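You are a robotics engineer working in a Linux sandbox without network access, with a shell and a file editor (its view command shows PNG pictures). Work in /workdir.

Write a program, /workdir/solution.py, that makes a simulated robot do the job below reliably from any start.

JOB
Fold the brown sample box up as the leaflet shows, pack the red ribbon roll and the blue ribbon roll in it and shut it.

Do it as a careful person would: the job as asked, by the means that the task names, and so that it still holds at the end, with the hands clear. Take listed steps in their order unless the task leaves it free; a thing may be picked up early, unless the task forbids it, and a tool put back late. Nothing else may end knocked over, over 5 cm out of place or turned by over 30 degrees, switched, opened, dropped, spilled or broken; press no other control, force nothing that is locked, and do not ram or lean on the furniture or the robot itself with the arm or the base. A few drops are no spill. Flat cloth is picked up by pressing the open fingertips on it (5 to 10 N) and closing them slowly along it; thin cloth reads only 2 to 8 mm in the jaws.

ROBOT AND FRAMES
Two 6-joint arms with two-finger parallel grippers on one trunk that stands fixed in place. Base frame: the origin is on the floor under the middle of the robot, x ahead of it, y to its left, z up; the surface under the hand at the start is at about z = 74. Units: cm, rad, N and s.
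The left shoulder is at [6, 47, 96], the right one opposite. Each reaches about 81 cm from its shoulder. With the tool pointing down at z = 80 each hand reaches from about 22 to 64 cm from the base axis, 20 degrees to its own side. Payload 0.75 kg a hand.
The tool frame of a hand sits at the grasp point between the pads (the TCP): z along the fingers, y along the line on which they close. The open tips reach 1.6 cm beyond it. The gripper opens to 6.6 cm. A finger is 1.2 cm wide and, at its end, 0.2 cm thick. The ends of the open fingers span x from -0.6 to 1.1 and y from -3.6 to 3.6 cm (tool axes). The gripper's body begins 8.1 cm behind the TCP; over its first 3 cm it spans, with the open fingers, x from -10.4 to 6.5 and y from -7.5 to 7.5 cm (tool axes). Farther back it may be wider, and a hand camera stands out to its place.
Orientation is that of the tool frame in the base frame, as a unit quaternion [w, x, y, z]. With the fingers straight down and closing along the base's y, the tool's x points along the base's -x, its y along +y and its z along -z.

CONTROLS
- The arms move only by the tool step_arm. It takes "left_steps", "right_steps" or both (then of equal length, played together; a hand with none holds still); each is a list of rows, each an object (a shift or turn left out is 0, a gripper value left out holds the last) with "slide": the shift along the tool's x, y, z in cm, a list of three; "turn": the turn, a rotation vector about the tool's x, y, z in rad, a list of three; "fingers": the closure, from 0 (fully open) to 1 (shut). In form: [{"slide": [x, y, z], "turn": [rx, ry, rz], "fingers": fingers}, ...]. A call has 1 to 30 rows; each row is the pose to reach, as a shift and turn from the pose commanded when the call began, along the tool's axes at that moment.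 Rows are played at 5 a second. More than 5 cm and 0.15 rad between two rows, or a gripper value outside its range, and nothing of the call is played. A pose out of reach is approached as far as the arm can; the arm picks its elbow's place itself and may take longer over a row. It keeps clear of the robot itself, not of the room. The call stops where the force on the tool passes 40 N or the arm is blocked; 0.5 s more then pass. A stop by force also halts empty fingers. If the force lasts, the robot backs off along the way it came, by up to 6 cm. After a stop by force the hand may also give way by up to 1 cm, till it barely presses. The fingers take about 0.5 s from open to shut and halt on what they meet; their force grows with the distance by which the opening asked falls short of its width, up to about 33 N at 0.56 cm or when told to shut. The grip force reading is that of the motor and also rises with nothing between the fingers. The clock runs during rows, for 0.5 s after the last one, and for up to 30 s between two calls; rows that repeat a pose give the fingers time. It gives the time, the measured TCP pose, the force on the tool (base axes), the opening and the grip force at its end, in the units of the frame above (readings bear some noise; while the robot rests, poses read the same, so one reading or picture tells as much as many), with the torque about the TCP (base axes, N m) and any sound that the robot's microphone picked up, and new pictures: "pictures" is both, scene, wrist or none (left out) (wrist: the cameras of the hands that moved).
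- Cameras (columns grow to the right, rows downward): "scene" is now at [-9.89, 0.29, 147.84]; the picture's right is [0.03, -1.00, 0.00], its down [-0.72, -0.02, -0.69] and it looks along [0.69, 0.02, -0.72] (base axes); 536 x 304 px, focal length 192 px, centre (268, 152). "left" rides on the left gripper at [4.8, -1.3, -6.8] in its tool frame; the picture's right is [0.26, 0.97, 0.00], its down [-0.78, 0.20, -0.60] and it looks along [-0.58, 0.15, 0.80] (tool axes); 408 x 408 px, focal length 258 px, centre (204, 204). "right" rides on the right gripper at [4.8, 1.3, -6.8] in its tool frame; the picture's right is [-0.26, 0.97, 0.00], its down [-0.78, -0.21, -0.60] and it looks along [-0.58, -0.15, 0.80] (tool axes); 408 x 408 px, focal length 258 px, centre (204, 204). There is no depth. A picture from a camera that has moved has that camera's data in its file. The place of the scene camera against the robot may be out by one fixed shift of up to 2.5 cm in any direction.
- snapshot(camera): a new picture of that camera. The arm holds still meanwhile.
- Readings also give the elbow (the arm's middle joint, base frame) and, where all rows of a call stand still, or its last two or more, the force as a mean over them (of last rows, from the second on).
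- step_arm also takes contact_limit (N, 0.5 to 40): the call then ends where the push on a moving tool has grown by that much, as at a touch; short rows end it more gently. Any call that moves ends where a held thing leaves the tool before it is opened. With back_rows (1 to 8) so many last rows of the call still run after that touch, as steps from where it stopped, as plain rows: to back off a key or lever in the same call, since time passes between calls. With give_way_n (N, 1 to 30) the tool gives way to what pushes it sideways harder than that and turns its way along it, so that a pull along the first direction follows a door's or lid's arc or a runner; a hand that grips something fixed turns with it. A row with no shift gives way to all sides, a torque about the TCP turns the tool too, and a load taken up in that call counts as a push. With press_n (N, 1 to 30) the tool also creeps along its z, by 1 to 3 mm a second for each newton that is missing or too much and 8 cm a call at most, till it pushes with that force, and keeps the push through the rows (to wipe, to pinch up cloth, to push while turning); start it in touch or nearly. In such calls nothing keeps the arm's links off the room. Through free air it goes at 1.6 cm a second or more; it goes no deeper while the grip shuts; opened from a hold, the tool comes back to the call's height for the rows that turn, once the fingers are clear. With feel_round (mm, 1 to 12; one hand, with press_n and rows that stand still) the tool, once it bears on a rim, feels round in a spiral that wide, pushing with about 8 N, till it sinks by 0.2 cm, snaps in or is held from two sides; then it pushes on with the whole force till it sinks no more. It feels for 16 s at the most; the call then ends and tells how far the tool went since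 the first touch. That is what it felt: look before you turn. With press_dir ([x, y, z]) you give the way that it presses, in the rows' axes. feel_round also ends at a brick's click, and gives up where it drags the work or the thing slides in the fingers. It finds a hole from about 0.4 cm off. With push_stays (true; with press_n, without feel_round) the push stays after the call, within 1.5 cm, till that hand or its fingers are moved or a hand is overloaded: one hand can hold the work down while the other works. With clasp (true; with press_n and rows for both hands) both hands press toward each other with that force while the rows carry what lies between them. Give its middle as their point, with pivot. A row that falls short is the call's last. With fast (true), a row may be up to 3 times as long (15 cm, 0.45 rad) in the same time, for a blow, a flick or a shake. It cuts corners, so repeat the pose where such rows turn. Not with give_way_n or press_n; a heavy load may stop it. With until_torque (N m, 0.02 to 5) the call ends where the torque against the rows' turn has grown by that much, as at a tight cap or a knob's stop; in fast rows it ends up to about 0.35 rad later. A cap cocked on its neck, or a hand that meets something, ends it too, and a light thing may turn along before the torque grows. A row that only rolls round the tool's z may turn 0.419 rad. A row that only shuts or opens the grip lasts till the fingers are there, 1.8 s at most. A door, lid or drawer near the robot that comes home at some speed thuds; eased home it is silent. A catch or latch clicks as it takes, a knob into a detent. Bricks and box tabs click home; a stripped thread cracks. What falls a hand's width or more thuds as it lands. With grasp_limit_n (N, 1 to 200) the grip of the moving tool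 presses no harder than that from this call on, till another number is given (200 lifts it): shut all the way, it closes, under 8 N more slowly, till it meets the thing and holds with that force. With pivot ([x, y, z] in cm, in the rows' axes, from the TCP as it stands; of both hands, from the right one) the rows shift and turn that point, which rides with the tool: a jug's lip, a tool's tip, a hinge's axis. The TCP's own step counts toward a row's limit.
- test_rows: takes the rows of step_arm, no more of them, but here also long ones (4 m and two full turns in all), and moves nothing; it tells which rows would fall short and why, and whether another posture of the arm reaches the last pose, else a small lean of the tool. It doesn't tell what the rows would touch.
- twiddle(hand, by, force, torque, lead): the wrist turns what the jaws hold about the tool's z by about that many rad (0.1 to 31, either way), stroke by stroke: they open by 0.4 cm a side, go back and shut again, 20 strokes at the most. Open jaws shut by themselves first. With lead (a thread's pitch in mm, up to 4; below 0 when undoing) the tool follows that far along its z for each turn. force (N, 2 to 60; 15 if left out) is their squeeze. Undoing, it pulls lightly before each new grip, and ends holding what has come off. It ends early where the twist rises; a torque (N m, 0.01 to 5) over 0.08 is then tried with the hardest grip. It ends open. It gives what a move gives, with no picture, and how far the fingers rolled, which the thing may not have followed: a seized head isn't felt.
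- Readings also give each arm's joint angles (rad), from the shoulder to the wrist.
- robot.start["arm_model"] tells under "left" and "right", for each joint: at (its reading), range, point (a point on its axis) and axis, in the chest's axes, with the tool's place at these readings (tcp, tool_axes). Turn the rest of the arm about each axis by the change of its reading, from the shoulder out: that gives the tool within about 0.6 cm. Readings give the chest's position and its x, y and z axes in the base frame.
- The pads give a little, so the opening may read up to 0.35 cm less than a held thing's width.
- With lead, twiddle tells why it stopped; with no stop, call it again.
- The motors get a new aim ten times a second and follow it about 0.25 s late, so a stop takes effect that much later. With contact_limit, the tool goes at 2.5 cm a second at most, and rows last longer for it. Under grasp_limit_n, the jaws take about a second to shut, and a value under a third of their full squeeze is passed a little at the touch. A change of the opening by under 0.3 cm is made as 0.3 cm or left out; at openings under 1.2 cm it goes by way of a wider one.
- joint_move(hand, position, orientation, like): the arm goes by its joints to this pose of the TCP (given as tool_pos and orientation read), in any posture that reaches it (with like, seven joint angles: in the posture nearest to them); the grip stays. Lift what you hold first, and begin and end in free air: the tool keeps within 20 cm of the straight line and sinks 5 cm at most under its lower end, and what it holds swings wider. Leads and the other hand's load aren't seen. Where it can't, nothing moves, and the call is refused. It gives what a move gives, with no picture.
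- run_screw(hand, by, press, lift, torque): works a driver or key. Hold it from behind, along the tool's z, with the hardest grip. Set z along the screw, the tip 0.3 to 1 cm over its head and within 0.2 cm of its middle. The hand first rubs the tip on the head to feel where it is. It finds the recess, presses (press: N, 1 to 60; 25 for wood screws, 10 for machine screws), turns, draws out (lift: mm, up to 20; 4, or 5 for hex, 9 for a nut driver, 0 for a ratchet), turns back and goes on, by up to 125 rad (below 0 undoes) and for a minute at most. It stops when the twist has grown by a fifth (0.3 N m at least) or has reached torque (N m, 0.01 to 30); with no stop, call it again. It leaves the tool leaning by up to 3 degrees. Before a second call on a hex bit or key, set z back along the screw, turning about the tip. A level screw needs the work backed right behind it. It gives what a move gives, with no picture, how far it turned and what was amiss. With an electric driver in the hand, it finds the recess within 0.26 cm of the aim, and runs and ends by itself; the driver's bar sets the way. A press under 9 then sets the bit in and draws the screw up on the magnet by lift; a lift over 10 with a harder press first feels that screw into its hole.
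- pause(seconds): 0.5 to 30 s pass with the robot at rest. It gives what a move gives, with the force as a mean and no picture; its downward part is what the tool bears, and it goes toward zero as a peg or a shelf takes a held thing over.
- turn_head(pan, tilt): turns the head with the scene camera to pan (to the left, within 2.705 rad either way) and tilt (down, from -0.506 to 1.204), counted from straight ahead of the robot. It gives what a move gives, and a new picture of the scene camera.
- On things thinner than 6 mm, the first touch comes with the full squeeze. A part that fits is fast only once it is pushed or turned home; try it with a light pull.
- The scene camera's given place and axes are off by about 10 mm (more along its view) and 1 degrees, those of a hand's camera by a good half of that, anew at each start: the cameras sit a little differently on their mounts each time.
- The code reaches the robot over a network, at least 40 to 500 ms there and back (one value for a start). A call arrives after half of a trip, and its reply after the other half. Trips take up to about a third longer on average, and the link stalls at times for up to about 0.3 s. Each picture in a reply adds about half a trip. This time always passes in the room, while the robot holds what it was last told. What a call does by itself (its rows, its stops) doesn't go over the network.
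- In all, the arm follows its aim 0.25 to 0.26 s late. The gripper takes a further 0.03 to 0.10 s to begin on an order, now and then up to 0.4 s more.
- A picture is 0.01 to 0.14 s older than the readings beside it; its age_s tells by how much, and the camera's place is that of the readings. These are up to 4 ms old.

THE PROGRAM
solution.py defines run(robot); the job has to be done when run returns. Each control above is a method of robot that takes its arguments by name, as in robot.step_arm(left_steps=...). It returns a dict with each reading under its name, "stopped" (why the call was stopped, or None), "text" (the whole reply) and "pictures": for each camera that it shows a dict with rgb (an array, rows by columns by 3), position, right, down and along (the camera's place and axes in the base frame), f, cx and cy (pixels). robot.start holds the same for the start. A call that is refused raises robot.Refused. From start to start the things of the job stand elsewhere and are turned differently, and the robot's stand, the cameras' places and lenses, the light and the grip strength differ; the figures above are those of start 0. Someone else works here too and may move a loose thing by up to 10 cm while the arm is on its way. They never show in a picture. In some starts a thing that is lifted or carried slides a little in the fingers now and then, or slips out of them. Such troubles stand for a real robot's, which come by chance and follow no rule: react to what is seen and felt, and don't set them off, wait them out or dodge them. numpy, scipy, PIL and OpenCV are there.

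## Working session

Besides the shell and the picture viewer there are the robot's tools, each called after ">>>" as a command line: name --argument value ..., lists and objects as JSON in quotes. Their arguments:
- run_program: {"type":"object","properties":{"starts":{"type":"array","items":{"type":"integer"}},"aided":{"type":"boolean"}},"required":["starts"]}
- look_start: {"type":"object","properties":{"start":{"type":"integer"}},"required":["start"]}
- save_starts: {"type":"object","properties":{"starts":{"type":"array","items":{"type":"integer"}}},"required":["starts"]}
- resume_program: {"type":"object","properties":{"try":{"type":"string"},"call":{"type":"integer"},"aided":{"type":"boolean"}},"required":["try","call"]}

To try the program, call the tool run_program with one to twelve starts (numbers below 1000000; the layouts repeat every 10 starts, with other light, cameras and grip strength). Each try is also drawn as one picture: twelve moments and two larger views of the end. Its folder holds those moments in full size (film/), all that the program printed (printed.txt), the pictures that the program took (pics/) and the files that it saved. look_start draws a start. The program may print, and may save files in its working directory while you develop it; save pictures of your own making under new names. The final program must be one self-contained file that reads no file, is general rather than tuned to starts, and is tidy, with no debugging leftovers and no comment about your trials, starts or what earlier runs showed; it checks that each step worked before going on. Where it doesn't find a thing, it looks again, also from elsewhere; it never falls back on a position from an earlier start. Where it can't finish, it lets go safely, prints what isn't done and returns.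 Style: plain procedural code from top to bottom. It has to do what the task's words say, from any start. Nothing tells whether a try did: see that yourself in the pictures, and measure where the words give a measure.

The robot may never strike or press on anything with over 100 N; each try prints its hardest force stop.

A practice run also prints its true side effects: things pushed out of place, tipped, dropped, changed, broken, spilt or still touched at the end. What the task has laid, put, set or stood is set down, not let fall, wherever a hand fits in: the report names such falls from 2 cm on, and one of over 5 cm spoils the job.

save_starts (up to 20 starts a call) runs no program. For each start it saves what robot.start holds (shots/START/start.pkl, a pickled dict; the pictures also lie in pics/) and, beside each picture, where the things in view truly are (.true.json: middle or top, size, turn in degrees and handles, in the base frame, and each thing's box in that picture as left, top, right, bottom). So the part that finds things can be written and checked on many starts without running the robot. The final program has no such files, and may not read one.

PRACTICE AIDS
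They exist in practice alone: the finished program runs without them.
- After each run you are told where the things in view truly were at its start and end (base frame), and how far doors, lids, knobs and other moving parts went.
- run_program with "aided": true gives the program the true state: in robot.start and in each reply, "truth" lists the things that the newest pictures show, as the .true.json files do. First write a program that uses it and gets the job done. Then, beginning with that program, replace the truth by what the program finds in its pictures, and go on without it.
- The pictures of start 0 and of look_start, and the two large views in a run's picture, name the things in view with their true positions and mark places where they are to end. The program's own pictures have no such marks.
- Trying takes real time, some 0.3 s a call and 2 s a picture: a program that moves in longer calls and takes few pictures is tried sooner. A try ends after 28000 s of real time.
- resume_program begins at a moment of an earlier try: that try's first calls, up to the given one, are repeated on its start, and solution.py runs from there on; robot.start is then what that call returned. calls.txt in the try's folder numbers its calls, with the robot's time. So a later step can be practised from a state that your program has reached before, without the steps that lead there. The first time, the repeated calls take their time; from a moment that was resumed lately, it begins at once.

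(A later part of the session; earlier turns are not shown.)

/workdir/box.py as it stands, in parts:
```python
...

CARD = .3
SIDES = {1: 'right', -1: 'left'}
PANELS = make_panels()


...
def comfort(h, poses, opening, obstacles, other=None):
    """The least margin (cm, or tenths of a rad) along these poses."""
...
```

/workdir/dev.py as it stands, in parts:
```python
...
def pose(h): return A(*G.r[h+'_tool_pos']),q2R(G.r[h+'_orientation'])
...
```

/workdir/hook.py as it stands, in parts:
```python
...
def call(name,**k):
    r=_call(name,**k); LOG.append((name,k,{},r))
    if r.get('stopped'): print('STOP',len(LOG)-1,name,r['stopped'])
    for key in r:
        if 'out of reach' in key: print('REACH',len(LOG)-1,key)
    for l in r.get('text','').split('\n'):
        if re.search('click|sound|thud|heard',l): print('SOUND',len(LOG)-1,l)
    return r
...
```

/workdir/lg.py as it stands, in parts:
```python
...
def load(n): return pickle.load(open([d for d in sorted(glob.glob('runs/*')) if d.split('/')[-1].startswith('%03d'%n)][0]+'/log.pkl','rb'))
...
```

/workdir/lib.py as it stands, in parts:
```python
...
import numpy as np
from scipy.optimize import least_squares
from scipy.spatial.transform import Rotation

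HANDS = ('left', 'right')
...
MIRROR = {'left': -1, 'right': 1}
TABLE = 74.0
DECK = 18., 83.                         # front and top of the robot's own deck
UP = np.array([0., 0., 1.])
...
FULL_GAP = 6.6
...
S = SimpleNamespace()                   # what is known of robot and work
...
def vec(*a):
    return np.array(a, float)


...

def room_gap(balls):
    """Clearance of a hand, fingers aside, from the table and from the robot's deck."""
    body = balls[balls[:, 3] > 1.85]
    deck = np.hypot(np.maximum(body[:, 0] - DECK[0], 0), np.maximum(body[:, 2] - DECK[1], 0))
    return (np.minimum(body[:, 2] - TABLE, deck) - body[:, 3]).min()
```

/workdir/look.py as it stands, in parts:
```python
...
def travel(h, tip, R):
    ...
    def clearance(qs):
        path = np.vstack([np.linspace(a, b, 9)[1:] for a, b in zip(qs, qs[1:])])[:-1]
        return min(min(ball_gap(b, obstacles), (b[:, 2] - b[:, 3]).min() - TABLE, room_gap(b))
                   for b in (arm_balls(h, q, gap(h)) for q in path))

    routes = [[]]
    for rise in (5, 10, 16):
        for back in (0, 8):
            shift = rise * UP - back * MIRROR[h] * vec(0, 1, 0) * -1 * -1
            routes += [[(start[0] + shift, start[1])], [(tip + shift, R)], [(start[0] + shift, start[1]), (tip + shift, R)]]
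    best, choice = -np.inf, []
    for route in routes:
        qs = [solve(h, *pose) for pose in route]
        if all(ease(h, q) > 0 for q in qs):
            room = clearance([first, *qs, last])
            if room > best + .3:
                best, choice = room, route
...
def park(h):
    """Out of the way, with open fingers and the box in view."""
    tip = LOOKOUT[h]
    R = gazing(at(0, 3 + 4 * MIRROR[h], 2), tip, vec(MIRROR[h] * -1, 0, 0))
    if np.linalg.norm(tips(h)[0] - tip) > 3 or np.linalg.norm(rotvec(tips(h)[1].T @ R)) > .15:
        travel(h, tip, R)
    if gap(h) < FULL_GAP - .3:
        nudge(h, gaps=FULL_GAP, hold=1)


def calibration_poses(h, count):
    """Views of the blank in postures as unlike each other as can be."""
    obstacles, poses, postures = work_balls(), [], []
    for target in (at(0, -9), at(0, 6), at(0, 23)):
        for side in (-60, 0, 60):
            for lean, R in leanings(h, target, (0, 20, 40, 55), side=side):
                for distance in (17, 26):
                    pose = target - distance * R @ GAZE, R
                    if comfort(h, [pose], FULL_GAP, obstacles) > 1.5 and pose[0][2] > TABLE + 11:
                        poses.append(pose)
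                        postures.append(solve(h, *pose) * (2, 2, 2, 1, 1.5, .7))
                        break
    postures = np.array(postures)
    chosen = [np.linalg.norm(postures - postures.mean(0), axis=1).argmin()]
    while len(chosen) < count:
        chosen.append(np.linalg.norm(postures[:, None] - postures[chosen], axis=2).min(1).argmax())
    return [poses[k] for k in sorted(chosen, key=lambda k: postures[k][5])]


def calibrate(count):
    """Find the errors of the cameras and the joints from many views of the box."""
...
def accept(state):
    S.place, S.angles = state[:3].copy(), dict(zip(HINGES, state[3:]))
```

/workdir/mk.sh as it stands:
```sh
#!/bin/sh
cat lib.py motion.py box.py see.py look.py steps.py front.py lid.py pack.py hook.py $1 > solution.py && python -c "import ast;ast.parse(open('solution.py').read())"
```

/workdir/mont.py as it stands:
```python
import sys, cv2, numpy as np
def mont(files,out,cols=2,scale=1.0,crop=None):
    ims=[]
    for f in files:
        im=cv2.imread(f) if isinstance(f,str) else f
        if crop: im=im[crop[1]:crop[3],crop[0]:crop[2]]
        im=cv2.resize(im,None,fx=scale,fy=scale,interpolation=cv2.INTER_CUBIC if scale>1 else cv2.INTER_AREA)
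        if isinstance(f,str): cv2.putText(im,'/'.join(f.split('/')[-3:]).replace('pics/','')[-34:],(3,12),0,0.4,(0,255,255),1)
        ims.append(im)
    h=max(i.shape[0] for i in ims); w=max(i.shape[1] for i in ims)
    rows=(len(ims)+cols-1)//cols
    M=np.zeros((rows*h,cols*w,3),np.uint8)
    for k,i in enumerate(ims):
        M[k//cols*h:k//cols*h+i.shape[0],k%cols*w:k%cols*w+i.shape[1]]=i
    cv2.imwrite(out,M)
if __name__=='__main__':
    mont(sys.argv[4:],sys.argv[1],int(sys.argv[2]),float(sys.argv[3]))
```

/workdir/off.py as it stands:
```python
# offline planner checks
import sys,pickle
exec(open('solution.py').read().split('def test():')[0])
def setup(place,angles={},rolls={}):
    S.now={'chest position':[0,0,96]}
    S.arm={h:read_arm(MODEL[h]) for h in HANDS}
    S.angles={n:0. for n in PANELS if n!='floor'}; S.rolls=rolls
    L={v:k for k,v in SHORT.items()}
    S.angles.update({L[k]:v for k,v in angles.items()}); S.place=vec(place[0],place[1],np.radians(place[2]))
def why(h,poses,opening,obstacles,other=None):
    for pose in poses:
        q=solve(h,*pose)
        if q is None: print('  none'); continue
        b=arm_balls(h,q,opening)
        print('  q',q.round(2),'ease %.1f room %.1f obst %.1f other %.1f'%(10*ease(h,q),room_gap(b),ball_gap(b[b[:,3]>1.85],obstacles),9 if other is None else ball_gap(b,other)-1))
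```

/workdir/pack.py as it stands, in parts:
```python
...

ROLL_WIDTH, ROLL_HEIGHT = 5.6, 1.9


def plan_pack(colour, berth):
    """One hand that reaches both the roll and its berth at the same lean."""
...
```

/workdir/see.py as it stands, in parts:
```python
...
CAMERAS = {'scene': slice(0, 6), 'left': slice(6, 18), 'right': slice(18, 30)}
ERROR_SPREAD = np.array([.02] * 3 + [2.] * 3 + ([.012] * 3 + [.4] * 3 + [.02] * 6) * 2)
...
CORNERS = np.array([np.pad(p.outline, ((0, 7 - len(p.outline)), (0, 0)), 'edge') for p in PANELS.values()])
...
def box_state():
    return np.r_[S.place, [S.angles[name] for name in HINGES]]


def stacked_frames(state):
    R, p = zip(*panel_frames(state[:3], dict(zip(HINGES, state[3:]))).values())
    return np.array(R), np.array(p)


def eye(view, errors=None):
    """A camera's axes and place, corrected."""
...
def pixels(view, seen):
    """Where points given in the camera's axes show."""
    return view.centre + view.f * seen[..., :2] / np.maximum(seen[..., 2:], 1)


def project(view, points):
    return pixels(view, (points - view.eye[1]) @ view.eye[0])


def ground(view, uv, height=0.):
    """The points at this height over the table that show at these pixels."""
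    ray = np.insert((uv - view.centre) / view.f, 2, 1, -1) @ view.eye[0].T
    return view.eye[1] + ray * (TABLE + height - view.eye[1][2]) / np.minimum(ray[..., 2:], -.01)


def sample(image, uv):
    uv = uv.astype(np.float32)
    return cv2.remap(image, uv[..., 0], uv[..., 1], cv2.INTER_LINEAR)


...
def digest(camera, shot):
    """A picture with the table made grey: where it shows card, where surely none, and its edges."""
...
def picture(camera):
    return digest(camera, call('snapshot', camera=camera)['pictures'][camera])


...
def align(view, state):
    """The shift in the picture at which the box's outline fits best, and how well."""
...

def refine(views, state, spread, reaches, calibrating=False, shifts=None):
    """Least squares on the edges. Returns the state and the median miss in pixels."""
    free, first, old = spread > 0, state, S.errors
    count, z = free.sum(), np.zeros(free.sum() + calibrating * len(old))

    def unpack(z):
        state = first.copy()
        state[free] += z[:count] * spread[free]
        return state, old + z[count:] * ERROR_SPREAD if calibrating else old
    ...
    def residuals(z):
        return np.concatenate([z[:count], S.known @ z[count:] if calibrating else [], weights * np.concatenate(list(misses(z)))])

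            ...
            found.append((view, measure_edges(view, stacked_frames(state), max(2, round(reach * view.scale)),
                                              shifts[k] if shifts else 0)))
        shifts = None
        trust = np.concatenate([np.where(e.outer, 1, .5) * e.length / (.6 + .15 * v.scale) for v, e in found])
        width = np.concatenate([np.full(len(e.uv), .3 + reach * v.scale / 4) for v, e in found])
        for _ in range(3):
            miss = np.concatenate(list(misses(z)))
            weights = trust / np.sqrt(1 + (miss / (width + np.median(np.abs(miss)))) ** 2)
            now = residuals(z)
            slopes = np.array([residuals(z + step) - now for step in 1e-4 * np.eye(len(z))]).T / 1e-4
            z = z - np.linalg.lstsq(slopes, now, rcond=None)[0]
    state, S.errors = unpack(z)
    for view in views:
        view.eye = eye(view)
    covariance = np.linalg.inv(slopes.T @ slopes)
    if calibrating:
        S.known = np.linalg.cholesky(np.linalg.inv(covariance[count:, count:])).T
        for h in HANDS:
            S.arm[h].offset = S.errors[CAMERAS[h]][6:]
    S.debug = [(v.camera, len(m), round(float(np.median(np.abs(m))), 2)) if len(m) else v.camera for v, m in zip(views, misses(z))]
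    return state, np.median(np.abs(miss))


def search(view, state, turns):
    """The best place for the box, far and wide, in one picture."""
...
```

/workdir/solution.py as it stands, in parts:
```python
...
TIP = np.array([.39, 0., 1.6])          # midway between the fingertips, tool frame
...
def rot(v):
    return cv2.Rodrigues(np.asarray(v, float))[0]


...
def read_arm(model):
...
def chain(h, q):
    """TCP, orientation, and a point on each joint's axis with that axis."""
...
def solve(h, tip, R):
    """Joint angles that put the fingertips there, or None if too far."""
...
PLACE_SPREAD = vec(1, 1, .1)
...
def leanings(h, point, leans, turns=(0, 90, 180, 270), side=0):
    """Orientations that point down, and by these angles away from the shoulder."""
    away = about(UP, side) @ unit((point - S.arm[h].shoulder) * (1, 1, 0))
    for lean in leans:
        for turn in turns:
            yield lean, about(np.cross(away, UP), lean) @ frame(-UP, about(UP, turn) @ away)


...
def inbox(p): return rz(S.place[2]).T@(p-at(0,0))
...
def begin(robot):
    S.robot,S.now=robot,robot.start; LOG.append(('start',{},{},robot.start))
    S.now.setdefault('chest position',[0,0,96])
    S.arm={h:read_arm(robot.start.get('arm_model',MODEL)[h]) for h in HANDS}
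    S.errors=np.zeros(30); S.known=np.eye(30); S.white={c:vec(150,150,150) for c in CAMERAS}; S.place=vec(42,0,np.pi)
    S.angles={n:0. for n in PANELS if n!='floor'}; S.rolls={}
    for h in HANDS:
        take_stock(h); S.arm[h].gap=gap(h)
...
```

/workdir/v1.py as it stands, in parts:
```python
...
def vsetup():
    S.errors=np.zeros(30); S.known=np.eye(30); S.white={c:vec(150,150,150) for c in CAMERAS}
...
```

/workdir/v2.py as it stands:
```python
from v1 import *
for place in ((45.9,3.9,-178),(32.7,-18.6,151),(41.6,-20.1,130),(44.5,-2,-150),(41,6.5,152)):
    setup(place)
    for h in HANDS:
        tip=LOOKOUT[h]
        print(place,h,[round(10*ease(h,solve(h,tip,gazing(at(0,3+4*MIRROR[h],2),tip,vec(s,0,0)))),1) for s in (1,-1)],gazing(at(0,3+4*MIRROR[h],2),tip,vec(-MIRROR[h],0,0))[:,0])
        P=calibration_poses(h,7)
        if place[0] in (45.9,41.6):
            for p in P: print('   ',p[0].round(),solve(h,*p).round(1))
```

```bash
cd /workdir && python - <<'E'
s=open('lib.py').read()
s=s.replace("from scipy.spatial.transform","from scipy.spatial import ConvexHull\nfrom scipy.spatial.transform").replace("from scipy.optimize import least_squares\n","")
s=s.replace('''def room_gap(balls):
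    """Clearance of a hand, fingers aside, from the table and from the robot's deck."""''','''def astray(points):
    """How far points lie outside the work area."""
    return (points[:, :2] @ S.area[:, :2].T + S.area[:, 2]).max(1)


def room_gap(balls):
    """Clearance of a hand, fingers aside, from the table, the robot's deck and what stands behind the work."""''')
s=s.replace("    return (np.minimum(body[:, 2] - TABLE, deck) - body[:, 3]).min()","""    behind = 8 - astray(body) + np.maximum(body[:, 2] - 84, 0) / 4
    return (np.min([body[:, 2] - TABLE, deck, behind], 0) - body[:, 3]).min()""")
open('lib.py','w').write(s)
s=open('look.py').read()
s=s.replace("vec(MIRROR[h] * -1, 0, 0)","vec(MIRROR[h], 0, 0)").replace("shift = rise * UP - back * MIRROR[h] * vec(0, 1, 0) * -1 * -1","shift = vec(0, -back * MIRROR[h], rise)")
s=s.replace("for side in (-60, 0, 60):","for side in (-50, 0, 50):").replace("for distance in (17, 26):","for distance in (16, 24):")
s=s.replace("if comfort(h, [pose], FULL_GAP, obstacles) > 1.5 and pose[0][2] > TABLE + 11:","if pose[0][0] > DECK[0] + 6 and pose[0][2] > TABLE + 11 and comfort(h, [pose], FULL_GAP, obstacles) > 2.5:")
s+='''

def block_of(centre):
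    """Points on the two rims of a roll that lies there."""
    ring = [ROLL_WIDTH / 2 * vec(np.cos(a), np.sin(a), 0) for a in np.arange(0, 6.28, .2)]
    return np.array([vec(*centre, TABLE + z) + p for z in (0, ROLL_HEIGHT) for p in ring])


def hull_middle(points):
    m = cv2.moments(cv2.convexHull(points.astype(np.float32)))
    return vec(m['m10'], m['m01']) / (m['m00'] + 1e-9), m['m00']


def find_roll(view, colour):
    """Where the picture shows that roll, and its size there against that of a roll lying flat."""
    red, green, blue = np.log(view.rgb).transpose(2, 0, 1)
    tint = red - np.maximum(green, blue) - (green - blue).clip(0) if colour == 'red' else blue - np.maximum(red, green)
    mask = (tint > .27) & (view.rgb.max(2) > .2)
    count, labels = cv2.connectedComponents(cv2.morphologyEx(mask.astype(np.uint8), cv2.MORPH_CLOSE, np.ones((3, 3))))
    best = None
    for k in np.flatnonzero(np.bincount(labels.ravel())[1:] > 15) + 1:
        blob = np.argwhere(labels == k)[:, None, ::-1] + [(-.4, 0), (.4, 0), (0, -.4), (0, .4)]
        middle, area = hull_middle(blob.reshape(-1, 2))
        centre = seen = ground(view, middle, ROLL_HEIGHT / 2)[:2]
        for _ in range(2):
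            model, model_area = hull_middle(project(view, block_of(centre)))
            centre = centre + seen - ground(view, model, ROLL_HEIGHT / 2)[:2]
        size = area / (model_area + 1e-9)
        if 18 < centre[0] < 80 and abs(centre[1]) < 65 and .3 < size < 1.6:
            if best is None or abs(size - 1) < abs(best[1] - 1):
                best = centre, size
    return best


def mark_area():
    """The work area: the table between the robot, the blank and the rolls as they lie."""
    R, p = stacked_frames(box_state())
    points = [*(CORNERS @ R.transpose(0, 2, 1) + p[:, None]).reshape(-1, 3), vec(0, 75, 0), vec(0, -75, 0),
              vec(28, 48, 0), vec(22, -48, 0)] + [p for centre in S.rolls.values() for p in block_of(centre)]
    S.area = ConvexHull(np.array(points)[:, :2]).equations
'''
open('look.py','w').write(s)
s=open('box.py').read()
s=s.replace("CARD = .3\n","CARD = .3\nROLL_WIDTH, ROLL_HEIGHT = 5.6, 1.9\nCOLOURS = 'red', 'blue'\n")
open('box.py','w').write(s)
s=open('pack.py').read()
s=s.replace("ROLL_WIDTH, ROLL_HEIGHT = 5.6, 1.9\n\n\n","")
open('pack.py','w').write(s)
s=open('off.py').read()
s=s.replace("np.radians(place[2]))","np.radians(place[2])); mark_area()")
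open('off.py','w').write(s)
E
cat > x1.py <<'E'
def test():
    shot=call('turn_head',pan=0,tilt=.88)['pictures']['scene']
    v=digest('scene',shot)
    accept(search(v,box_state(),range(0,360,10)))
    S.rolls={c:find_roll(v,c)[0] for c in COLOURS if find_roll(v,c)}
    mark_area()
    for h in HANDS: park(h)
    print(calibrate(7),S.debug)
    print(S.place[:2],np.degrees(S.place[2])); e=S.errors
    for h in HANDS: x=e[CAMERAS[h]]; print(h,np.degrees(x[:3]),x[3:6],np.degrees(x[6:]))
    print(np.degrees(e[:3]),e[3:6])
    v=picture('scene'); print([find_roll(v,c) for c in COLOURS])
    call('turn_head',pan=0,tilt=.6)
E
./mk.sh x1.py; python v2.py | head -50; cat > v3.py <<'E'
from v1 import *
for s in range(20):
    st=pickle.load(open(f'shots/{s}/start.pkl','rb'))
    T=[t for f in glob.glob(f'shots/{s}/pics/*scene.true.json') for t in json.load(open(f))['things']]
    setup((42,0,0)); S.now=st; vsetup()
    v=digest('scene',st['pictures']['scene'])
    print(s,[find_roll(v,c) for c in COLOURS],[t['centre'][:2] for t in T if 'roll' in t['name']],[(t['centre'],t['yaw'],t['size']) for t in T if 'leaf' in t['name']])
E
python v3.py
```

```text
(45.9, 3.9, -178) left [np.float64(6.0), np.float64(5.2)] [-0.05  0.72 -0.7 ]
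    [27. -5. 88.] [ 1.5  0.7  1.3 -1.   1.2 -2.8]
    [48. 13. 90.] [ 0.7  0.7  1.  -0.   1.4 -2.5]
    [43. 18. 89.] [ 0.7  0.2  1.8  0.   0.7 -1.6]
    [41.  4. 88.] [ 0.9  0.5  1.4 -0.   0.9  0. ]
    [26. 13. 88.] [ 1.5  0.4  2.  -1.1  1.2  0.7]
    [46. 22. 87.] [0.3 0.4 1.8 0.9 0.9 1.3]
    [46. 11. 90.] [ 0.7  0.7  1.  -0.   1.4  2.5]
(45.9, 3.9, -178) right [np.float64(6.1), np.float64(6.9)] [-0.04 -0.67 -0.74]
    [49. -7. 89.] [ 0.6  0.7  1.   0.3  1.3 -2.7]
    [27.  2. 88.] [ 1.5  0.7  1.5 -1.   1.2 -2.7]
    [ 45. -20.  90.] [0.6 0.5 1.4 0.  1.3 0. ]
    [27.  8. 88.] [ 1.5  0.8  1.2 -1.   1.2  0.3]
    [ 27. -17.  88.] [ 1.5  0.3  2.1 -1.   1.2  0.8]
    [41.  0. 89.] [ 1.   0.7  1.  -0.3  1.3  2.7]
    [ 48. -29.  86.] [0.1 0.4 1.9 0.9 1.  2.8]
(32.7, -18.6, 151) left [np.float64(7.9), np.float64(7.3)] [-0.    0.51 -0.86]
(32.7, -18.6, 151) right [np.float64(7.5), np.float64(7.6)] [ 0.02 -0.95 -0.32]
(41.6, -20.1, 130) left [np.float64(6.7), np.float64(6.1)] [-0.02  0.5  -0.87]
    [42.  0. 92.] [ 0.9  0.4  1.5  0.1  0.5 -1.7]
    [42.  0. 92.] [ 0.9  0.4  1.5  0.1  0.5 -1.7]
    [42.  0. 92.] [ 0.9  0.4  1.5  0.1  0.5 -1.7]
    [ 35. -14.  86.] [ 1.1  0.8  1.2  0.   0.5 -1.6]
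    [29. -9. 88.] [ 1.5  0.9  1.  -1.   1.2  0.2]
    [ 31. -15.  86.] [ 1.2  0.8  1.2 -0.   0.5  1.6]
    [37. -4. 92.] [ 1.   0.4  1.5 -0.1  0.5  1.7]
(41.6, -20.1, 130) right [np.float64(8.8), np.float64(9.2)] [-0.02 -0.95 -0.33]
    [30. -7. 88.] [ 1.4  0.5  1.7 -1.   1.2 -2.5]
    [ 51. -14.  90.] [ 0.6  0.8  0.9  0.   1.5 -2.5]
    [ 27. -36.  92.] [ 0.4 -0.8  2.8  0.4  0.5 -2.1]
    [ 35. -25.  90.] [ 0.6  0.1  1.9  0.   1.1 -0. ]
    [ 25. -45.  86.] [-0.6 -0.1  2.6  0.7  1.1  2.2]
    [ 49. -12.  90.] [0.7 0.8 0.9 0.  1.5 2.5]
    [ 25. -33.  90.] [ 0.6 -0.3  2.4  0.   1.   2.5]
(44.5, -2, -150) left [np.float64(6.5), np.float64(5.6)] [-0.04  0.65 -0.76]
(44.5, -2, -150) right [np.float64(5.7), np.float64(6.6)] [-0.05 -0.72 -0.69]
(41, 6.5, 152) left [np.float64(7.0), np.float64(6.1)] [-0.03  0.75 -0.66]
(41, 6.5, 152) right [np.float64(7.4), np.float64(8.2)] [-0.01 -0.64 -0.77]
0 [(array([52.29,  0.96]), 0.8173200883538831), (array([56.16, -9.57]), 0.453529269941447)] [[52.2, 0.3], [56.9, -10.1]] []
1 [(array([35.75, 26.67]), 0.9213824699724544), (array([47.39, 28.28]), 0.7726981019408392)] [[35.3, 30.0], [47.2, 32.2]] []
2 [(array([33.92, 31.25]), 0.8627971152565268), (array([58.9 , 30.03]), 0.33869971677702443)] [[32.7, 29.4], [57.8, 28.4]] []
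3 [(array([35.73, 30.42]), 0.9961515048579073), (array([51.43, 30.75]), 0.8841168556069718)] [[35.3, 28.0], [50.6, 28.4]] []
4 [(array([36.54, 34.81]), 0.941196588635993), (array([51.79, 31.79]), 0.7354538343472571)] [[35.5, 33.8], [50.9, 31.0]] []
5 [(array([45.06, 35.63]), 1.0140531067874587), (array([54.65, 30.87]), 0.8645728350972213)] [[42.6, 33.1], [51.7, 28.6]] []
6 [(array([47.89,  3.85]), 1.0213726396790046), (array([62.44, -4.78]), 0.8561608535441829)] [[46.8, 2.8], [61.0, -5.5]] [([61.7, -45.5, 87.3], -145.0, [42.0, 19.3, 26.5])]
7 [(array([42.52, 32.9 ]), 0.9857249750032187), (array([59.96, 33.41]), 0.750820877877878)] [[39.6, 32.3], [56.7, 32.9]] []
8 [(array([36.27, 33.25]), 1.0003291507476044), (array([45.07, 31.92]), 0.6919023903249462)] [[36.6, 31.9], [45.5, 30.8]] []
9 [(array([47.57, 27.35]), 0.8744900600440996), (array([59.23, 26.03]), 0.35794129479363496)] [[46.2, 28.6], [58.6, 27.8]] []
10 [(array([53.68, -1.55]), 0.9076950224434706), (array([ 58.42, -12.17]), 0.5856562243039581)] [[52.2, 0.3], [56.9, -10.1]] [([60.8, -47.5, 87.3], -147.0, [42.0, 19.3, 26.5])]
11 [(array([37.29, 29.76]), 0.9492478463878058), (array([49.57, 32.14]), 0.8461399852112744)] [[35.3, 30.0], [47.2, 32.2]] []
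12 [(array([33.71, 29.44]), 0.8889624466972478), (array([58.89, 28.5 ]), 0.5403784624742826)] [[32.7, 29.4], [57.8, 28.4]] []
13 [(array([36.98, 28.11]), 0.9506261441519754), (array([52.33, 28.32]), 0.6542314905737014)] [[35.3, 28.0], [50.6, 28.4]] []
14 [(array([33.33, 35.24]), 0.9874830451115049), (array([48.79, 32.45]), 0.7797900680349052)] [[35.5, 33.8], [50.9, 31.0]] []
15 [(array([42.4 , 33.65]), 0.9495938423008862), (array([51.57, 28.88]), 0.7834287171061053)] [[42.6, 33.1], [51.7, 28.6]] []
16 [(array([48.15,  3.41]), 0.8872092761406094), (array([61.87, -5.  ]), 0.43562520731398935)] [[46.8, 2.8], [61.0, -5.5]] [([61.7, -45.5, 87.3], -145.0, [42.0, 19.3, 26.5])]
17 [(array([38.34, 31.19]), 0.9665363613895174), (array([55.32, 31.15]), 0.827498544198452)] [[39.6, 32.3], [56.7, 32.9]] []
18 [(array([38.64, 33.64]), 1.0157232693556109), (array([47.84, 32.39]), 0.8125453001737994)] [[36.6, 31.9], [45.5, 30.8]] []
19 [(array([50.67, 31.06]), 1.0528640821983635), (array([63.9 , 30.04]), 0.7997702890959534)] [[46.2, 28.6], [58.6, 27.8]] []
```

```bash
cd /workdir && sed -i 's|behind = 8 - astray(body) + np.maximum(body\[:, 2\] - 84, 0) / 4|behind = 6 - astray(body) + (body[:, 2] - TABLE) / 3|' lib.py && sed -i 's|mask = (tint > .27)|mask = (tint > (.27 if colour == '"'red'"' else .14))|' look.py && ./mk.sh x1.py && python v3.py | cut -c1-125 | head -12
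```

```text
0 [(array([52.29,  0.96]), 0.8173200883538831), (array([57.  , -9.71]), 0.927918489474164)] [[52.2, 0.3], [56.9, -10.1]] []
1 [(array([35.75, 26.67]), 0.9213824699724544), (array([47.69, 28.4 ]), 0.97126976283404)] [[35.3, 30.0], [47.2, 32.2]] []
2 [(array([33.92, 31.25]), 0.8627971152565268), (array([59.51, 30.44]), 0.8013959021381742)] [[32.7, 29.4], [57.8, 28.4]] []
3 [(array([35.73, 30.42]), 0.9961515048579073), (array([51.54, 30.7 ]), 1.0792112458160035)] [[35.3, 28.0], [50.6, 28.4]] []
4 [(array([36.54, 34.81]), 0.941196588635993), (array([51.98, 31.82]), 0.959948862669338)] [[35.5, 33.8], [50.9, 31.0]] []
5 [(array([45.06, 35.63]), 1.0140531067874587), (array([54.85, 30.94]), 1.0622280128254435)] [[42.6, 33.1], [51.7, 28.6]] []
6 [(array([47.89,  3.85]), 1.0213726396790046), (array([62.65, -4.81]), 1.0793663585678326)] [[46.8, 2.8], [61.0, -5.5]] [([6
7 [(array([42.52, 32.9 ]), 0.9857249750032187), (array([60.09, 33.4 ]), 1.0226988805044757)] [[39.6, 32.3], [56.7, 32.9]] []
8 [(array([36.27, 33.25]), 1.0003291507476044), (array([45.46, 32.06]), 0.9979971876581971)] [[36.6, 31.9], [45.5, 30.8]] []
9 [(array([47.57, 27.35]), 0.8744900600440996), (array([59.98, 26.32]), 0.8195287783311311)] [[46.2, 28.6], [58.6, 27.8]] []
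10 [(array([53.68, -1.55]), 0.9076950224434706), (array([ 58.88, -12.25]), 0.9342618878842148)] [[52.2, 0.3], [56.9, -10.1]] 
11 [(array([37.29, 29.76]), 0.9492478463878058), (array([49.57, 32.13]), 1.0130770791762578)] [[35.3, 30.0], [47.2, 32.2]] []
```

>>> run_program --starts '[1,10,7]' --aided true

```text
start 1: the program ran to its end; ended at 75 s after 52 calls; force stops 0; side effects: none; picture: runs/067_start1/film.png
truly, at the start (base frame, cm): brown sample box middle [45.9, 3.9, 74.1], turned -178.0 degrees; ribbon roll middle [35.3, 30.0, 74.9], turned -91.0 degrees; brown sample box inside top [45.9, 3.8, 74.3], turned -178.0 degrees; ribbon roll middle [47.2, 32.2, 74.9], turned -73.0 degrees; brown sample box right front ear middle [35.4, 14.3, 74.1], turned to -0.0 degrees (shut 90.0, open 0.0); brown sample box inner wall middle [45.3, 20.1, 74.1], turned to 0.0 degrees (shut 90.0, open 0.0); brown sample box wall top middle [45.4, 17.3, 74.1], turned to -0.0 degrees (shut 90.0, open 0.0); brown sample box front wall middle [45.5, 14.6, 74.1], turned to -0.0 degrees (shut 90.0, open 0.0); brown sample box lid flap middle [47.2, -26.4, 74.1], turned to 0.0 degrees (shut 90.0, open 0.0); brown sample box right side middle [35.8, 3.5, 74.1], turned to -0.0 degrees (shut 90.0, open 0.0); brown sample box left front ear middle [55.6, 15.1, 74.1], turned to -0.0 degrees (shut 90.0, open 0.0); loom cam middle [45.8, -99.5, 74.6], turned 25.0 degrees
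truly, at the end (base frame, cm): brown sample box middle [45.9, 3.9, 74.1], turned -178.0 degrees; ribbon roll middle [35.3, 30.0, 74.9], turned -91.0 degrees; brown sample box inside top [45.9, 3.8, 74.3], turned -178.0 degrees; ribbon roll middle [47.2, 32.2, 74.9], turned -73.0 degrees; brown sample box inner wall middle [45.3, 20.1, 74.1], turned to 0.0 degrees (shut 90.0, open 0.0); brown sample box right front ear middle [35.4, 14.3, 74.1], turned to -0.0 degrees (shut 90.0, open 0.0); brown sample box wall top middle [45.4, 17.3, 74.1], turned to -0.0 degrees (shut 90.0, open 0.0); brown sample box lid flap middle [47.2, -26.4, 74.1], turned to 0.0 degrees (shut 90.0, open 0.0); brown sample box front wall middle [45.5, 14.6, 74.1], turned to -0.0 degrees (shut 90.0, open 0.0); brown sample box right lid wing middle [37.7, -17.5, 74.1], turned to 0.0 degrees (shut 90.0, open 0.0); brown sample box lid middle [46.8, -16.8, 74.1], turned to 0.0 degrees (shut 90.0, open 0.0); brown sample box left front ear middle [55.6, 15.1, 74.1], turned to -0.0 degrees (shut 90.0, open 0.0); brown sample box right side middle [35.8, 3.5, 74.1], turned to -0.0 degrees (shut 90.0, open 0.0); brown sample box right back ear middle [36.3, -7.0, 74.1], turned to 0.0 degrees (shut 90.0, open 0.0); brown sample box left lid wing middle [55.9, -16.7, 74.1], turned to 0.0 degrees (shut 90.0, open 0.0); brown sample box back wall middle [46.4, -6.7, 74.1], turned to -0.0 degrees (shut 90.0, open 0.0)
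truly, parts that move: brown sample box right front ear turns from 90 (shut) to 0 (open) degrees: -0 at the start, -0 to -0 on the way, -0 at the end; brown sample box inner wall turns from 90 (shut) to 0 (open) degrees: 0 at the start, 0 to 0 on the way, 0 at the end; brown sample box wall top turns from 90 (shut) to 0 (open) degrees: -0 at the start, -0 to -0 on the way, -0 at the end; brown sample box front wall turns from 90 (shut) to 0 (open) degrees: -0 at the start, -0 to -0 on the way, -0 at the end; brown sample box lid flap turns from 90 (shut) to 0 (open) degrees: 0 at the start, 0 to 0 on the way, 0 at the end; brown sample box right side turns from 90 (shut) to 0 (open) degrees: -0 at the start, -0 to -0 on the way, -0 at the end; brown sample box left front ear turns from 90 (shut) to 0 (open) degrees: -0 at the start, -0 to -0 on the way, -0 at the end; brown sample box left side turns from 90 (shut) to 0 (open) degrees: -0 at the start, -0 to -0 on the way, -0 at the end
0.232889157701969 [('left', 69, 0.21), ('left', 127, 0.28), ('left', 80, 0.16), ('left', 62, 0.4), ('left', 102, 0.33), ('left', 51, 0.25), ('left', 48, 0.54), ('left', 133, 0.24), ('right', 99, 0.48), ('right', 120, 0.16), ('right', 46, 0.61), ('right', 51, 0.32), ('right', 131, 0.28), ('right', 86, 0.19), ('right', 116, 0.2), ('right', 108, 0.16), ('scene', 151, 0.15)]
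[46.1   4.46] 183.01295369822628
left [ 0.04  0.29 -0.58] [-0.44  0.67 -0.3 ] [-0.46  0.1  -0.51 -0.5   1.93  1.41]
right [ 0.02 -0.22 -0.38] [-0.1  -0.14  0.59] [ 1.22  0.46 -0.79 -1.9  -0.94 -0.59]
[ 1.24 -1.59 -1.14] [-1.37  1.91 -1.16]
[(array([35.05, 30.81]), 0.9186600535131368), (array([47.  , 33.09]), 0.9851743407431192)]

start 10: the program ran to its end; ended at 81 s after 53 calls; force stops 0; side effects: none; picture: runs/067_start10/film.png
truly, at the start (base frame, cm): brown sample box middle [32.7, -18.6, 74.1], turned 151.0 degrees; ribbon roll middle [52.2, 0.3, 74.9], turned -117.0 degrees; brown sample box inside top [32.6, -18.7, 74.3], turned 151.0 degrees; ribbon roll middle [56.9, -10.1, 74.9], turned -171.0 degrees; brown sample box left back ear middle [36.4, -32.7, 74.1], turned to 0.0 degrees (shut 90.0, open 0.0); brown sample box left side middle [41.5, -23.5, 74.1], turned to -0.0 degrees (shut 90.0, open 0.0); brown sample box back wall middle [27.5, -27.9, 74.1], turned to -0.0 degrees (shut 90.0, open 0.0); brown sample box left lid wing middle [30.5, -41.4, 74.1], turned to 0.0 degrees (shut 90.0, open 0.0); brown sample box lid middle [22.7, -36.7, 74.1], turned to 0.0 degrees (shut 90.0, open 0.0); brown sample box left front ear middle [46.7, -14.1, 74.1], turned to -0.0 degrees (shut 90.0, open 0.0); brown sample box front wall middle [37.8, -9.3, 74.1], turned to -0.0 degrees (shut 90.0, open 0.0); box leaflet middle [60.8, -47.5, 87.3], turned -147.0 degrees; brown sample box right side middle [23.8, -13.7, 74.1], turned to -0.0 degrees (shut 90.0, open 0.0); brown sample box wall top middle [39.2, -6.8, 74.1], turned to -0.0 degrees (shut 90.0, open 0.0); brown sample box lid flap middle [18.0, -45.2, 74.1], turned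 to 0.0 degrees (shut 90.0, open 0.0); brown sample box inner wall middle [40.5, -4.4, 74.1], turned to 0.0 degrees (shut 90.0, open 0.0)
truly, at the end (base frame, cm): brown sample box middle [32.7, -18.6, 74.1], turned 151.0 degrees; ribbon roll middle [52.2, 0.3, 74.9], turned -117.0 degrees; brown sample box inside top [32.6, -18.7, 74.3], turned 151.0 degrees; ribbon roll middle [56.9, -10.1, 74.9], turned -171.0 degrees; brown sample box left lid wing middle [30.5, -41.4, 74.1], turned to 0.0 degrees (shut 90.0, open 0.0); brown sample box left back ear middle [36.4, -32.7, 74.1], turned to 0.0 degrees (shut 90.0, open 0.0); brown sample box lid middle [22.7, -36.7, 74.1], turned to 0.0 degrees (shut 90.0, open 0.0); brown sample box back wall middle [27.5, -27.9, 74.1], turned to -0.0 degrees (shut 90.0, open 0.0); brown sample box left side middle [41.5, -23.5, 74.1], turned to -0.0 degrees (shut 90.0, open 0.0); brown sample box lid flap middle [18.0, -45.2, 74.1], turned to 0.0 degrees (shut 90.0, open 0.0); brown sample box right lid wing middle [14.5, -32.6, 74.1], turned to 0.0 degrees (shut 90.0, open 0.0); brown sample box right back ear middle [18.7, -23.0, 74.1], turned to 0.0 degrees (shut 90.0, open 0.0); box leaflet middle [60.8, -47.5, 87.3], turned -147.0 degrees; brown sample box right side middle [23.8, -13.7, 74.1], turned to -0.0 degrees (shut 90.0, open 0.0); brown sample box left front ear middle [46.7, -14.1, 74.1], turned to -0.0 degrees (shut 90.0, open 0.0); brown sample box front wall middle [37.8, -9.3, 74.1], turned to -0.0 degrees (shut 90.0, open 0.0)
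truly, parts that move: brown sample box left back ear turns from 90 (shut) to 0 (open) degrees: 0 at the start, 0 to 0 on the way, 0 at the end; brown sample box left side turns from 90 (shut) to 0 (open) degrees: -0 at the start, -0 to -0 on the way, -0 at the end; brown sample box back wall turns from 90 (shut) to 0 (open) degrees: -0 at the start, -0 to -0 on the way, -0 at the end; brown sample box left lid wing turns from 90 (shut) to 0 (open) degrees: 0 at the start, 0 to 0 on the way, 0 at the end; brown sample box lid turns from 90 (shut) to 0 (open) degrees: 0 at the start, 0 to 0 on the way, 0 at the end; brown sample box left front ear turns from 90 (shut) to 0 (open) degrees: -0 at the start, -0 to -0 on the way, -0 at the end; brown sample box front wall turns from 90 (shut) to 0 (open) degrees: -0 at the start, -0 to -0 on the way, -0 at the end; brown sample box right side turns from 90 (shut) to 0 (open) degrees: -0 at the start, -0 to -0 on the way, -0 at the end
0.23205401547265928 [('left', 54, 0.17), ('left', 44, 0.32), ('left', 88, 0.26), ('left', 80, 0.22), ('left', 41, 0.09), ('left', 71, 0.21), ('left', 70, 0.23), ('left', 113, 0.41), ('right', 73, 0.16), ('right', 15, 0.57), ('right', 81, 0.26), ('right', 41, 0.79), ('right', 70, 0.26), ('right', 34, 0.24), ('right', 75, 0.28), ('right', 58, 0.22), ('scene', 87, 0.09)]
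[ 32.58 -18.85] 510.6044140796686
left [-0.35  1.33 -0.95] [ 0.07  0.33 -0.18] [ 0.2   0.01 -0.37  0.5  -0.52  4.12]
right [-0.15  0.6   0.22] [ 0.41  0.7  -0.95] [-0.6  -0.04 -0.32  0.07  2.16 -0.16]
[ 0.02 -0.4   0.77] [-0.29  0.8  -0.52]
[(array([52.51, -0.01]), 0.8757705985685343), (array([ 57.05, -10.58]), 0.9023890752370344)]

start 7: the program ran to its end; ended at 70 s after 52 calls; force stops 0; side effects: none; picture: runs/067_start7/film.png
truly, at the start (base frame, cm): brown sample box middle [44.5, -2.0, 74.1], turned -150.0 degrees; ribbon roll middle [39.6, 32.3, 74.9], turned -113.0 degrees; brown sample box inside top [44.6, -2.2, 74.3], turned -150.0 degrees; ribbon roll middle [56.7, 32.9, 74.9], turned -120.0 degrees; brown sample box right front ear middle [30.4, 2.2, 74.1], turned to -0.0 degrees (shut 90.0, open 0.0); brown sample box right side middle [35.8, -7.1, 74.1], turned to -0.0 degrees (shut 90.0, open 0.0); brown sample box front wall middle [39.2, 7.2, 74.1], turned to -0.0 degrees (shut 90.0, open 0.0); brown sample box wall top middle [37.8, 9.6, 74.1], turned to -0.0 degrees (shut 90.0, open 0.0); brown sample box inner wall middle [36.4, 12.0, 74.1], turned to 0.0 degrees (shut 90.0, open 0.0); brown sample box left front ear middle [47.9, 12.4, 74.1], turned to -0.0 degrees (shut 90.0, open 0.0); brown sample box right back ear middle [41.1, -16.2, 74.1], turned to 0.0 degrees (shut 90.0, open 0.0); brown sample box back wall middle [49.9, -11.2, 74.1], turned to -0.0 degrees (shut 90.0, open 0.0); brown sample box left side middle [53.3, 3.1, 74.1], turned to -0.0 degrees (shut 90.0, open 0.0); brown sample box left back ear middle [58.6, -6.1, 74.1], turned to 0.0 degrees (shut 90.0, open 0.0); brown sample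 box right lid wing middle [47.3, -24.8, 74.1], turned to 0.0 degrees (shut 90.0, open 0.0)
truly, at the end (base frame, cm): brown sample box middle [44.5, -2.0, 74.1], turned -150.0 degrees; ribbon roll middle [39.6, 32.3, 74.9], turned -113.0 degrees; brown sample box inside top [44.6, -2.2, 74.3], turned -150.0 degrees; ribbon roll middle [56.7, 32.9, 74.9], turned -120.0 degrees; brown sample box inner wall middle [36.4, 12.0, 74.1], turned to 0.0 degrees (shut 90.0, open 0.0); brown sample box right lid wing middle [47.3, -24.8, 74.1], turned to 0.0 degrees (shut 90.0, open 0.0); brown sample box wall top middle [37.8, 9.6, 74.1], turned to -0.0 degrees (shut 90.0, open 0.0); brown sample box right back ear middle [41.1, -16.2, 74.1], turned to 0.0 degrees (shut 90.0, open 0.0); brown sample box left front ear middle [47.9, 12.4, 74.1], turned to -0.0 degrees (shut 90.0, open 0.0); brown sample box front wall middle [39.2, 7.2, 74.1], turned to -0.0 degrees (shut 90.0, open 0.0); brown sample box lid middle [55.0, -19.9, 74.1], turned to 0.0 degrees (shut 90.0, open 0.0); brown sample box right front ear middle [30.4, 2.2, 74.1], turned to -0.0 degrees (shut 90.0, open 0.0); brown sample box lid flap middle [59.8, -28.3, 74.1], turned to 0.0 degrees (shut 90.0, open 0.0); brown sample box right side middle [35.8, -7.1, 74.1], turned to -0.0 degrees (shut 90.0, open 0.0); brown sample box back wall middle [49.9, -11.2, 74.1], turned to -0.0 degrees (shut 90.0, open 0.0); brown sample box left side middle [53.3, 3.1, 74.1], turned to -0.0 degrees (shut 90.0, open 0.0)
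truly, parts that move: brown sample box right front ear turns from 90 (shut) to 0 (open) degrees: -0 at the start, -0 to -0 on the way, -0 at the end; brown sample box right side turns from 90 (shut) to 0 (open) degrees: -0 at the start, -0 to -0 on the way, -0 at the end; brown sample box front wall turns from 90 (shut) to 0 (open) degrees: -0 at the start, -0 to -0 on the way, -0 at the end; brown sample box wall top turns from 90 (shut) to 0 (open) degrees: -0 at the start, -0 to -0 on the way, -0 at the end; brown sample box inner wall turns from 90 (shut) to 0 (open) degrees: 0 at the start, 0 to 0 on the way, 0 at the end; brown sample box left front ear turns from 90 (shut) to 0 (open) degrees: -0 at the start, -0 to -0 on the way, -0 at the end; brown sample box right back ear turns from 90 (shut) to 0 (open) degrees: 0 at the start, 0 to 0 on the way, 0 at the end; brown sample box back wall turns from 90 (shut) to 0 (open) degrees: -0 at the start, -0 to -0 on the way, -0 at the end
0.22637090900235118 [('left', 141, 0.19), ('left', 101, 0.17), ('left', 115, 0.25), ('left', 39, 0.25), ('left', 38, 0.27), ('left', 64, 0.29), ('left', 91, 0.18), ('left', 138, 0.27), ('right', 67, 0.61), ('right', 95, 0.34), ('right', 112, 0.34), ('right', 43, 0.31), ('right', 79, 0.52), ('right', 91, 0.11), ('right', 64, 0.39), ('right', 140, 0.22), ('scene', 150, 0.11)]
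[44.53 -2.23] 209.863901169823
left [ 0.06  0.91 -0.34] [-0.3   0.44 -0.27] [ 0.11  0.04 -0.07  0.58 -0.75  2.04]
right [ 0.55 -0.6  -0.11] [ 0.02 -0.11 -0.4 ] [ 0.28  0.08  0.18 -1.91 -0.02  0.58]
[-0.39  0.01  0.2 ] [-1.48  0.04 -0.6 ]
[(array([39.96, 32.65]), 0.9288481283557657), (array([57.21, 32.96]), 0.980526840892592)]
```

```bash
cd /workdir; cat > v4.py <<'E'
from v1 import *
from mont import mont
def load(d): return pickle.load(open(f'runs/{d}/log.pkl','rb'))
if __name__=='__main__':
    ims=[]
    for d in ('067_start1','067_start10'):
        L=load(d)
        for h in HANDS:
            P=[r['pictures'][h]['rgb'] for n,k,_,r in L if n=='snapshot' and h in r['pictures']]
            ims+=[np.max(P,0)[...,::-1].copy(),P[-1][...,::-1].copy()] if d[-1]=='1' else [np.max(P,0)[...,::-1].copy()]
    mont(ims,'v/a.png',3,1)
E
python v4.py
```

```text
(no output)
```

View /workdir/v/a.png

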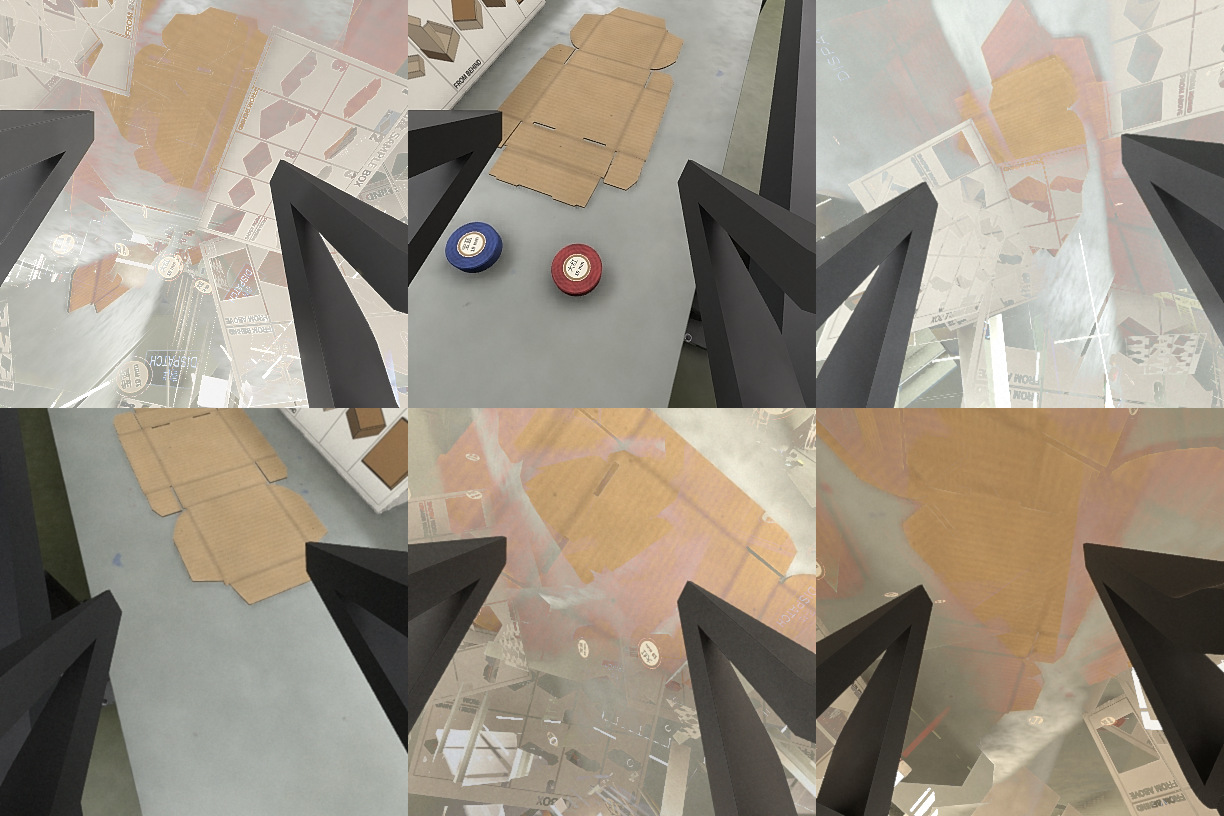

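```bash
cd /workdir && python - <<'E'
s=open('see.py').read()
s=s.replace('''def refine(views''','''def improve(residuals, z):
    """One Gauss-Newton step, and the weight that the data give the result."""
    now = residuals(z)
    slopes = np.array([residuals(z + step) - now for step in 1e-4 * np.eye(len(z))]).T / 1e-4
    return z - np.linalg.lstsq(slopes, now, rcond=None)[0], slopes.T @ slopes


def fit_fingers(views):
    """How a hand's camera sits, from the outline of the open fingers in its pictures."""
    view, part = views[0], np.arange(len(ERROR_SPREAD))[CAMERAS[views[0].camera]][:6]
    bright = np.max([v.rgb[..., 1] for v in views], 0)
    lines = (((1.4, 1.23, -.8), (.92, .3, 1.4)), ((.7, 0, 1.6), (.1, 0, 1.6)), ((-.17, .02, 1.4), (-1.52, .4, -2.4)))
    points, ways = np.array([((p + (0, FULL_GAP / 2, 0)) * (1, s, 1), -s * np.subtract(b, a) * (1, s, 1))
                             for s in (1, -1) for a, b in lines for p in np.linspace(a, b, 8)]).transpose(1, 0, 2)

    def shown(z, points):
        e = z * ERROR_SPREAD[part]
        return pixels(view, (points - view.p - e[3:]) @ view.R @ rot(e[:3]))

    z = np.zeros(6)
    for reach in (36, 28, 18, 10, 5, 4):
        uv = shown(z, points)
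        normal = (shown(z, points + .01 * ways) - uv)[:, ::-1] * (1, -1)
        normal /= np.linalg.norm(normal, axis=1, keepdims=True)
        steps = np.arange(-reach - 1, reach + 1.1, .25)
        profile = sample(bright, uv[:, None] + normal[:, None] * steps[:, None])
        rise = (profile[:, 8:] - profile[:, :-8]) * (profile[:, :-8] > 0) * (profile[:, :-8] < .7)
        uv = uv + normal * steps[4:-4][rise.argmax(1), None]
        miss = ((shown(z, points) - uv) * normal).sum(1)
        trust = (rise.max(1) > .08) / 2 / np.sqrt(1 + (3 * miss / reach) ** 2)
        z, weight = improve(lambda z: np.r_[z, trust * ((shown(z, points) - uv) * normal).sum(1)], z)
    S.debug = round(float(np.median(np.abs(miss))), 2), (trust > 0).sum()
    if np.median(np.abs(miss)) < 1.5:
        S.errors[part] = z * ERROR_SPREAD[part]
        S.known[np.ix_(part, part)] = np.linalg.cholesky(weight).T


def refine(views''')
s=s.replace('''            now = residuals(z)
            slopes = np.array([residuals(z + step) - now for step in 1e-4 * np.eye(len(z))]).T / 1e-4
            z = z - np.linalg.lstsq(slopes, now, rcond=None)[0]
''','''            z, weight = improve(residuals, z)
''').replace("covariance = np.linalg.inv(slopes.T @ slopes)","covariance = np.linalg.inv(weight)")
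open('see.py','w').write(s)
E
./mk.sh x1.py; cat > v5.py <<'E'
from v4 import *
import solution
def replay(d,fingers=True,sub=None):
    L=load(d); st=L[0][3]
    b=[t for _,_,_,r in L for t in r.get('truth',[]) if t['name']=='brown sample box'][0]
    setup((*b['centre'][:2],b['yaw'])); vsetup(); S.now=st; S.arm={h:read_arm(st['arm_model'][h]) for h in HANDS}
    views=[]
    for n,k,_,r in L:
        if 't' in r: S.now=r
        if n=='snapshot': views.append(digest(k['camera'],r['pictures'][k['camera']]))
    views=views[:17]
    if fingers:
        for h in HANDS:
            fit_fingers([v for v in views if v.camera==h]); x=S.errors[CAMERAS[h]]; print('  fingers',h,S.debug,np.degrees(x[:3]),x[3:6])
    if sub: views=[v for i,v in enumerate(views) if sub(i)]
    for v in views: v.eye=eye(v)
    state=box_state(); t0=time.time()
    state,miss=refine(views,state,np.r_[3*PLACE_SPREAD,np.zeros(14)],(1.5,1.2,.8,.5,.4),True,[align(v,state)[1] for v in views]); accept(state)
    print(d,'miss %.2f'%miss,state[:2]-b['centre'][:2],'%.1f'%((np.degrees(state[2])-b['yaw']+180)%360-180),'%.1fs'%(time.time()-t0))
    for h in HANDS: x=S.errors[CAMERAS[h]]; print('  ',h,np.degrees(x[:3]),x[3:6],np.degrees(x[6:]))
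    return L
def probe():
    out=[]
    for h in HANDS:
        for p,lean in ((vec(38,0,74),20),(vec(33,-10,74),0),(vec(46,8,74),30)):
            R=next(leanings(h,p,(lean,)))[1]; q=solve(h,p,R); c,R2=chain(h,q+S.arm[h].offset)[:2]; out.append(inbox(c+R2@TIP))
    return np.array(out)
if __name__=='__main__':
  for d in ('067_start1','067_start10','067_start7'):
    replay(d,False); a=probe(); replay(d); b=probe(); print((a-b).round(2).tolist())
    if d=='067_start1':
        S.arm['left'].offset=np.radians([0.09,0.5,-1.1,-0.65,2.07,0.04]); S.arm['right'].offset=np.radians([1.,-0.64,0.74,-1.52,-1.13,0.02]); S.place=vec(45.9,3.9,np.radians(-178))
        print('old',(probe()-b).round(2).tolist())
E
python v5.py
```

```text
067_start1 miss 0.23 [0.2  0.56] 1.0 1.4s
   left [ 0.04  0.29 -0.58] [-0.44  0.67 -0.3 ] [-0.46  0.1  -0.51 -0.5   1.94  1.41]
   right [ 0.02 -0.22 -0.38] [-0.1  -0.14  0.59] [ 1.23  0.46 -0.79 -1.9  -0.94 -0.59]Traceback (most recent call last):
  File "/workdir/v5.py", line 30, in <module>
    replay(d,False); a=probe(); replay(d); b=probe(); print((a-b).round(2).tolist())
                       ~~~~~^^
  File "/workdir/v5.py", line 26, in probe
    R=next(leanings(h,p,(lean,)))[1]; q=solve(h,p,R); c,R2=chain(h,q+S.arm[h].offset)[:2]; out.append(inbox(c+R2@TIP))
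                                                                   ~^~~~~~~~~~~~~~~~
TypeError: unsupported operand type(s) for +: 'NoneType' and 'float'
```

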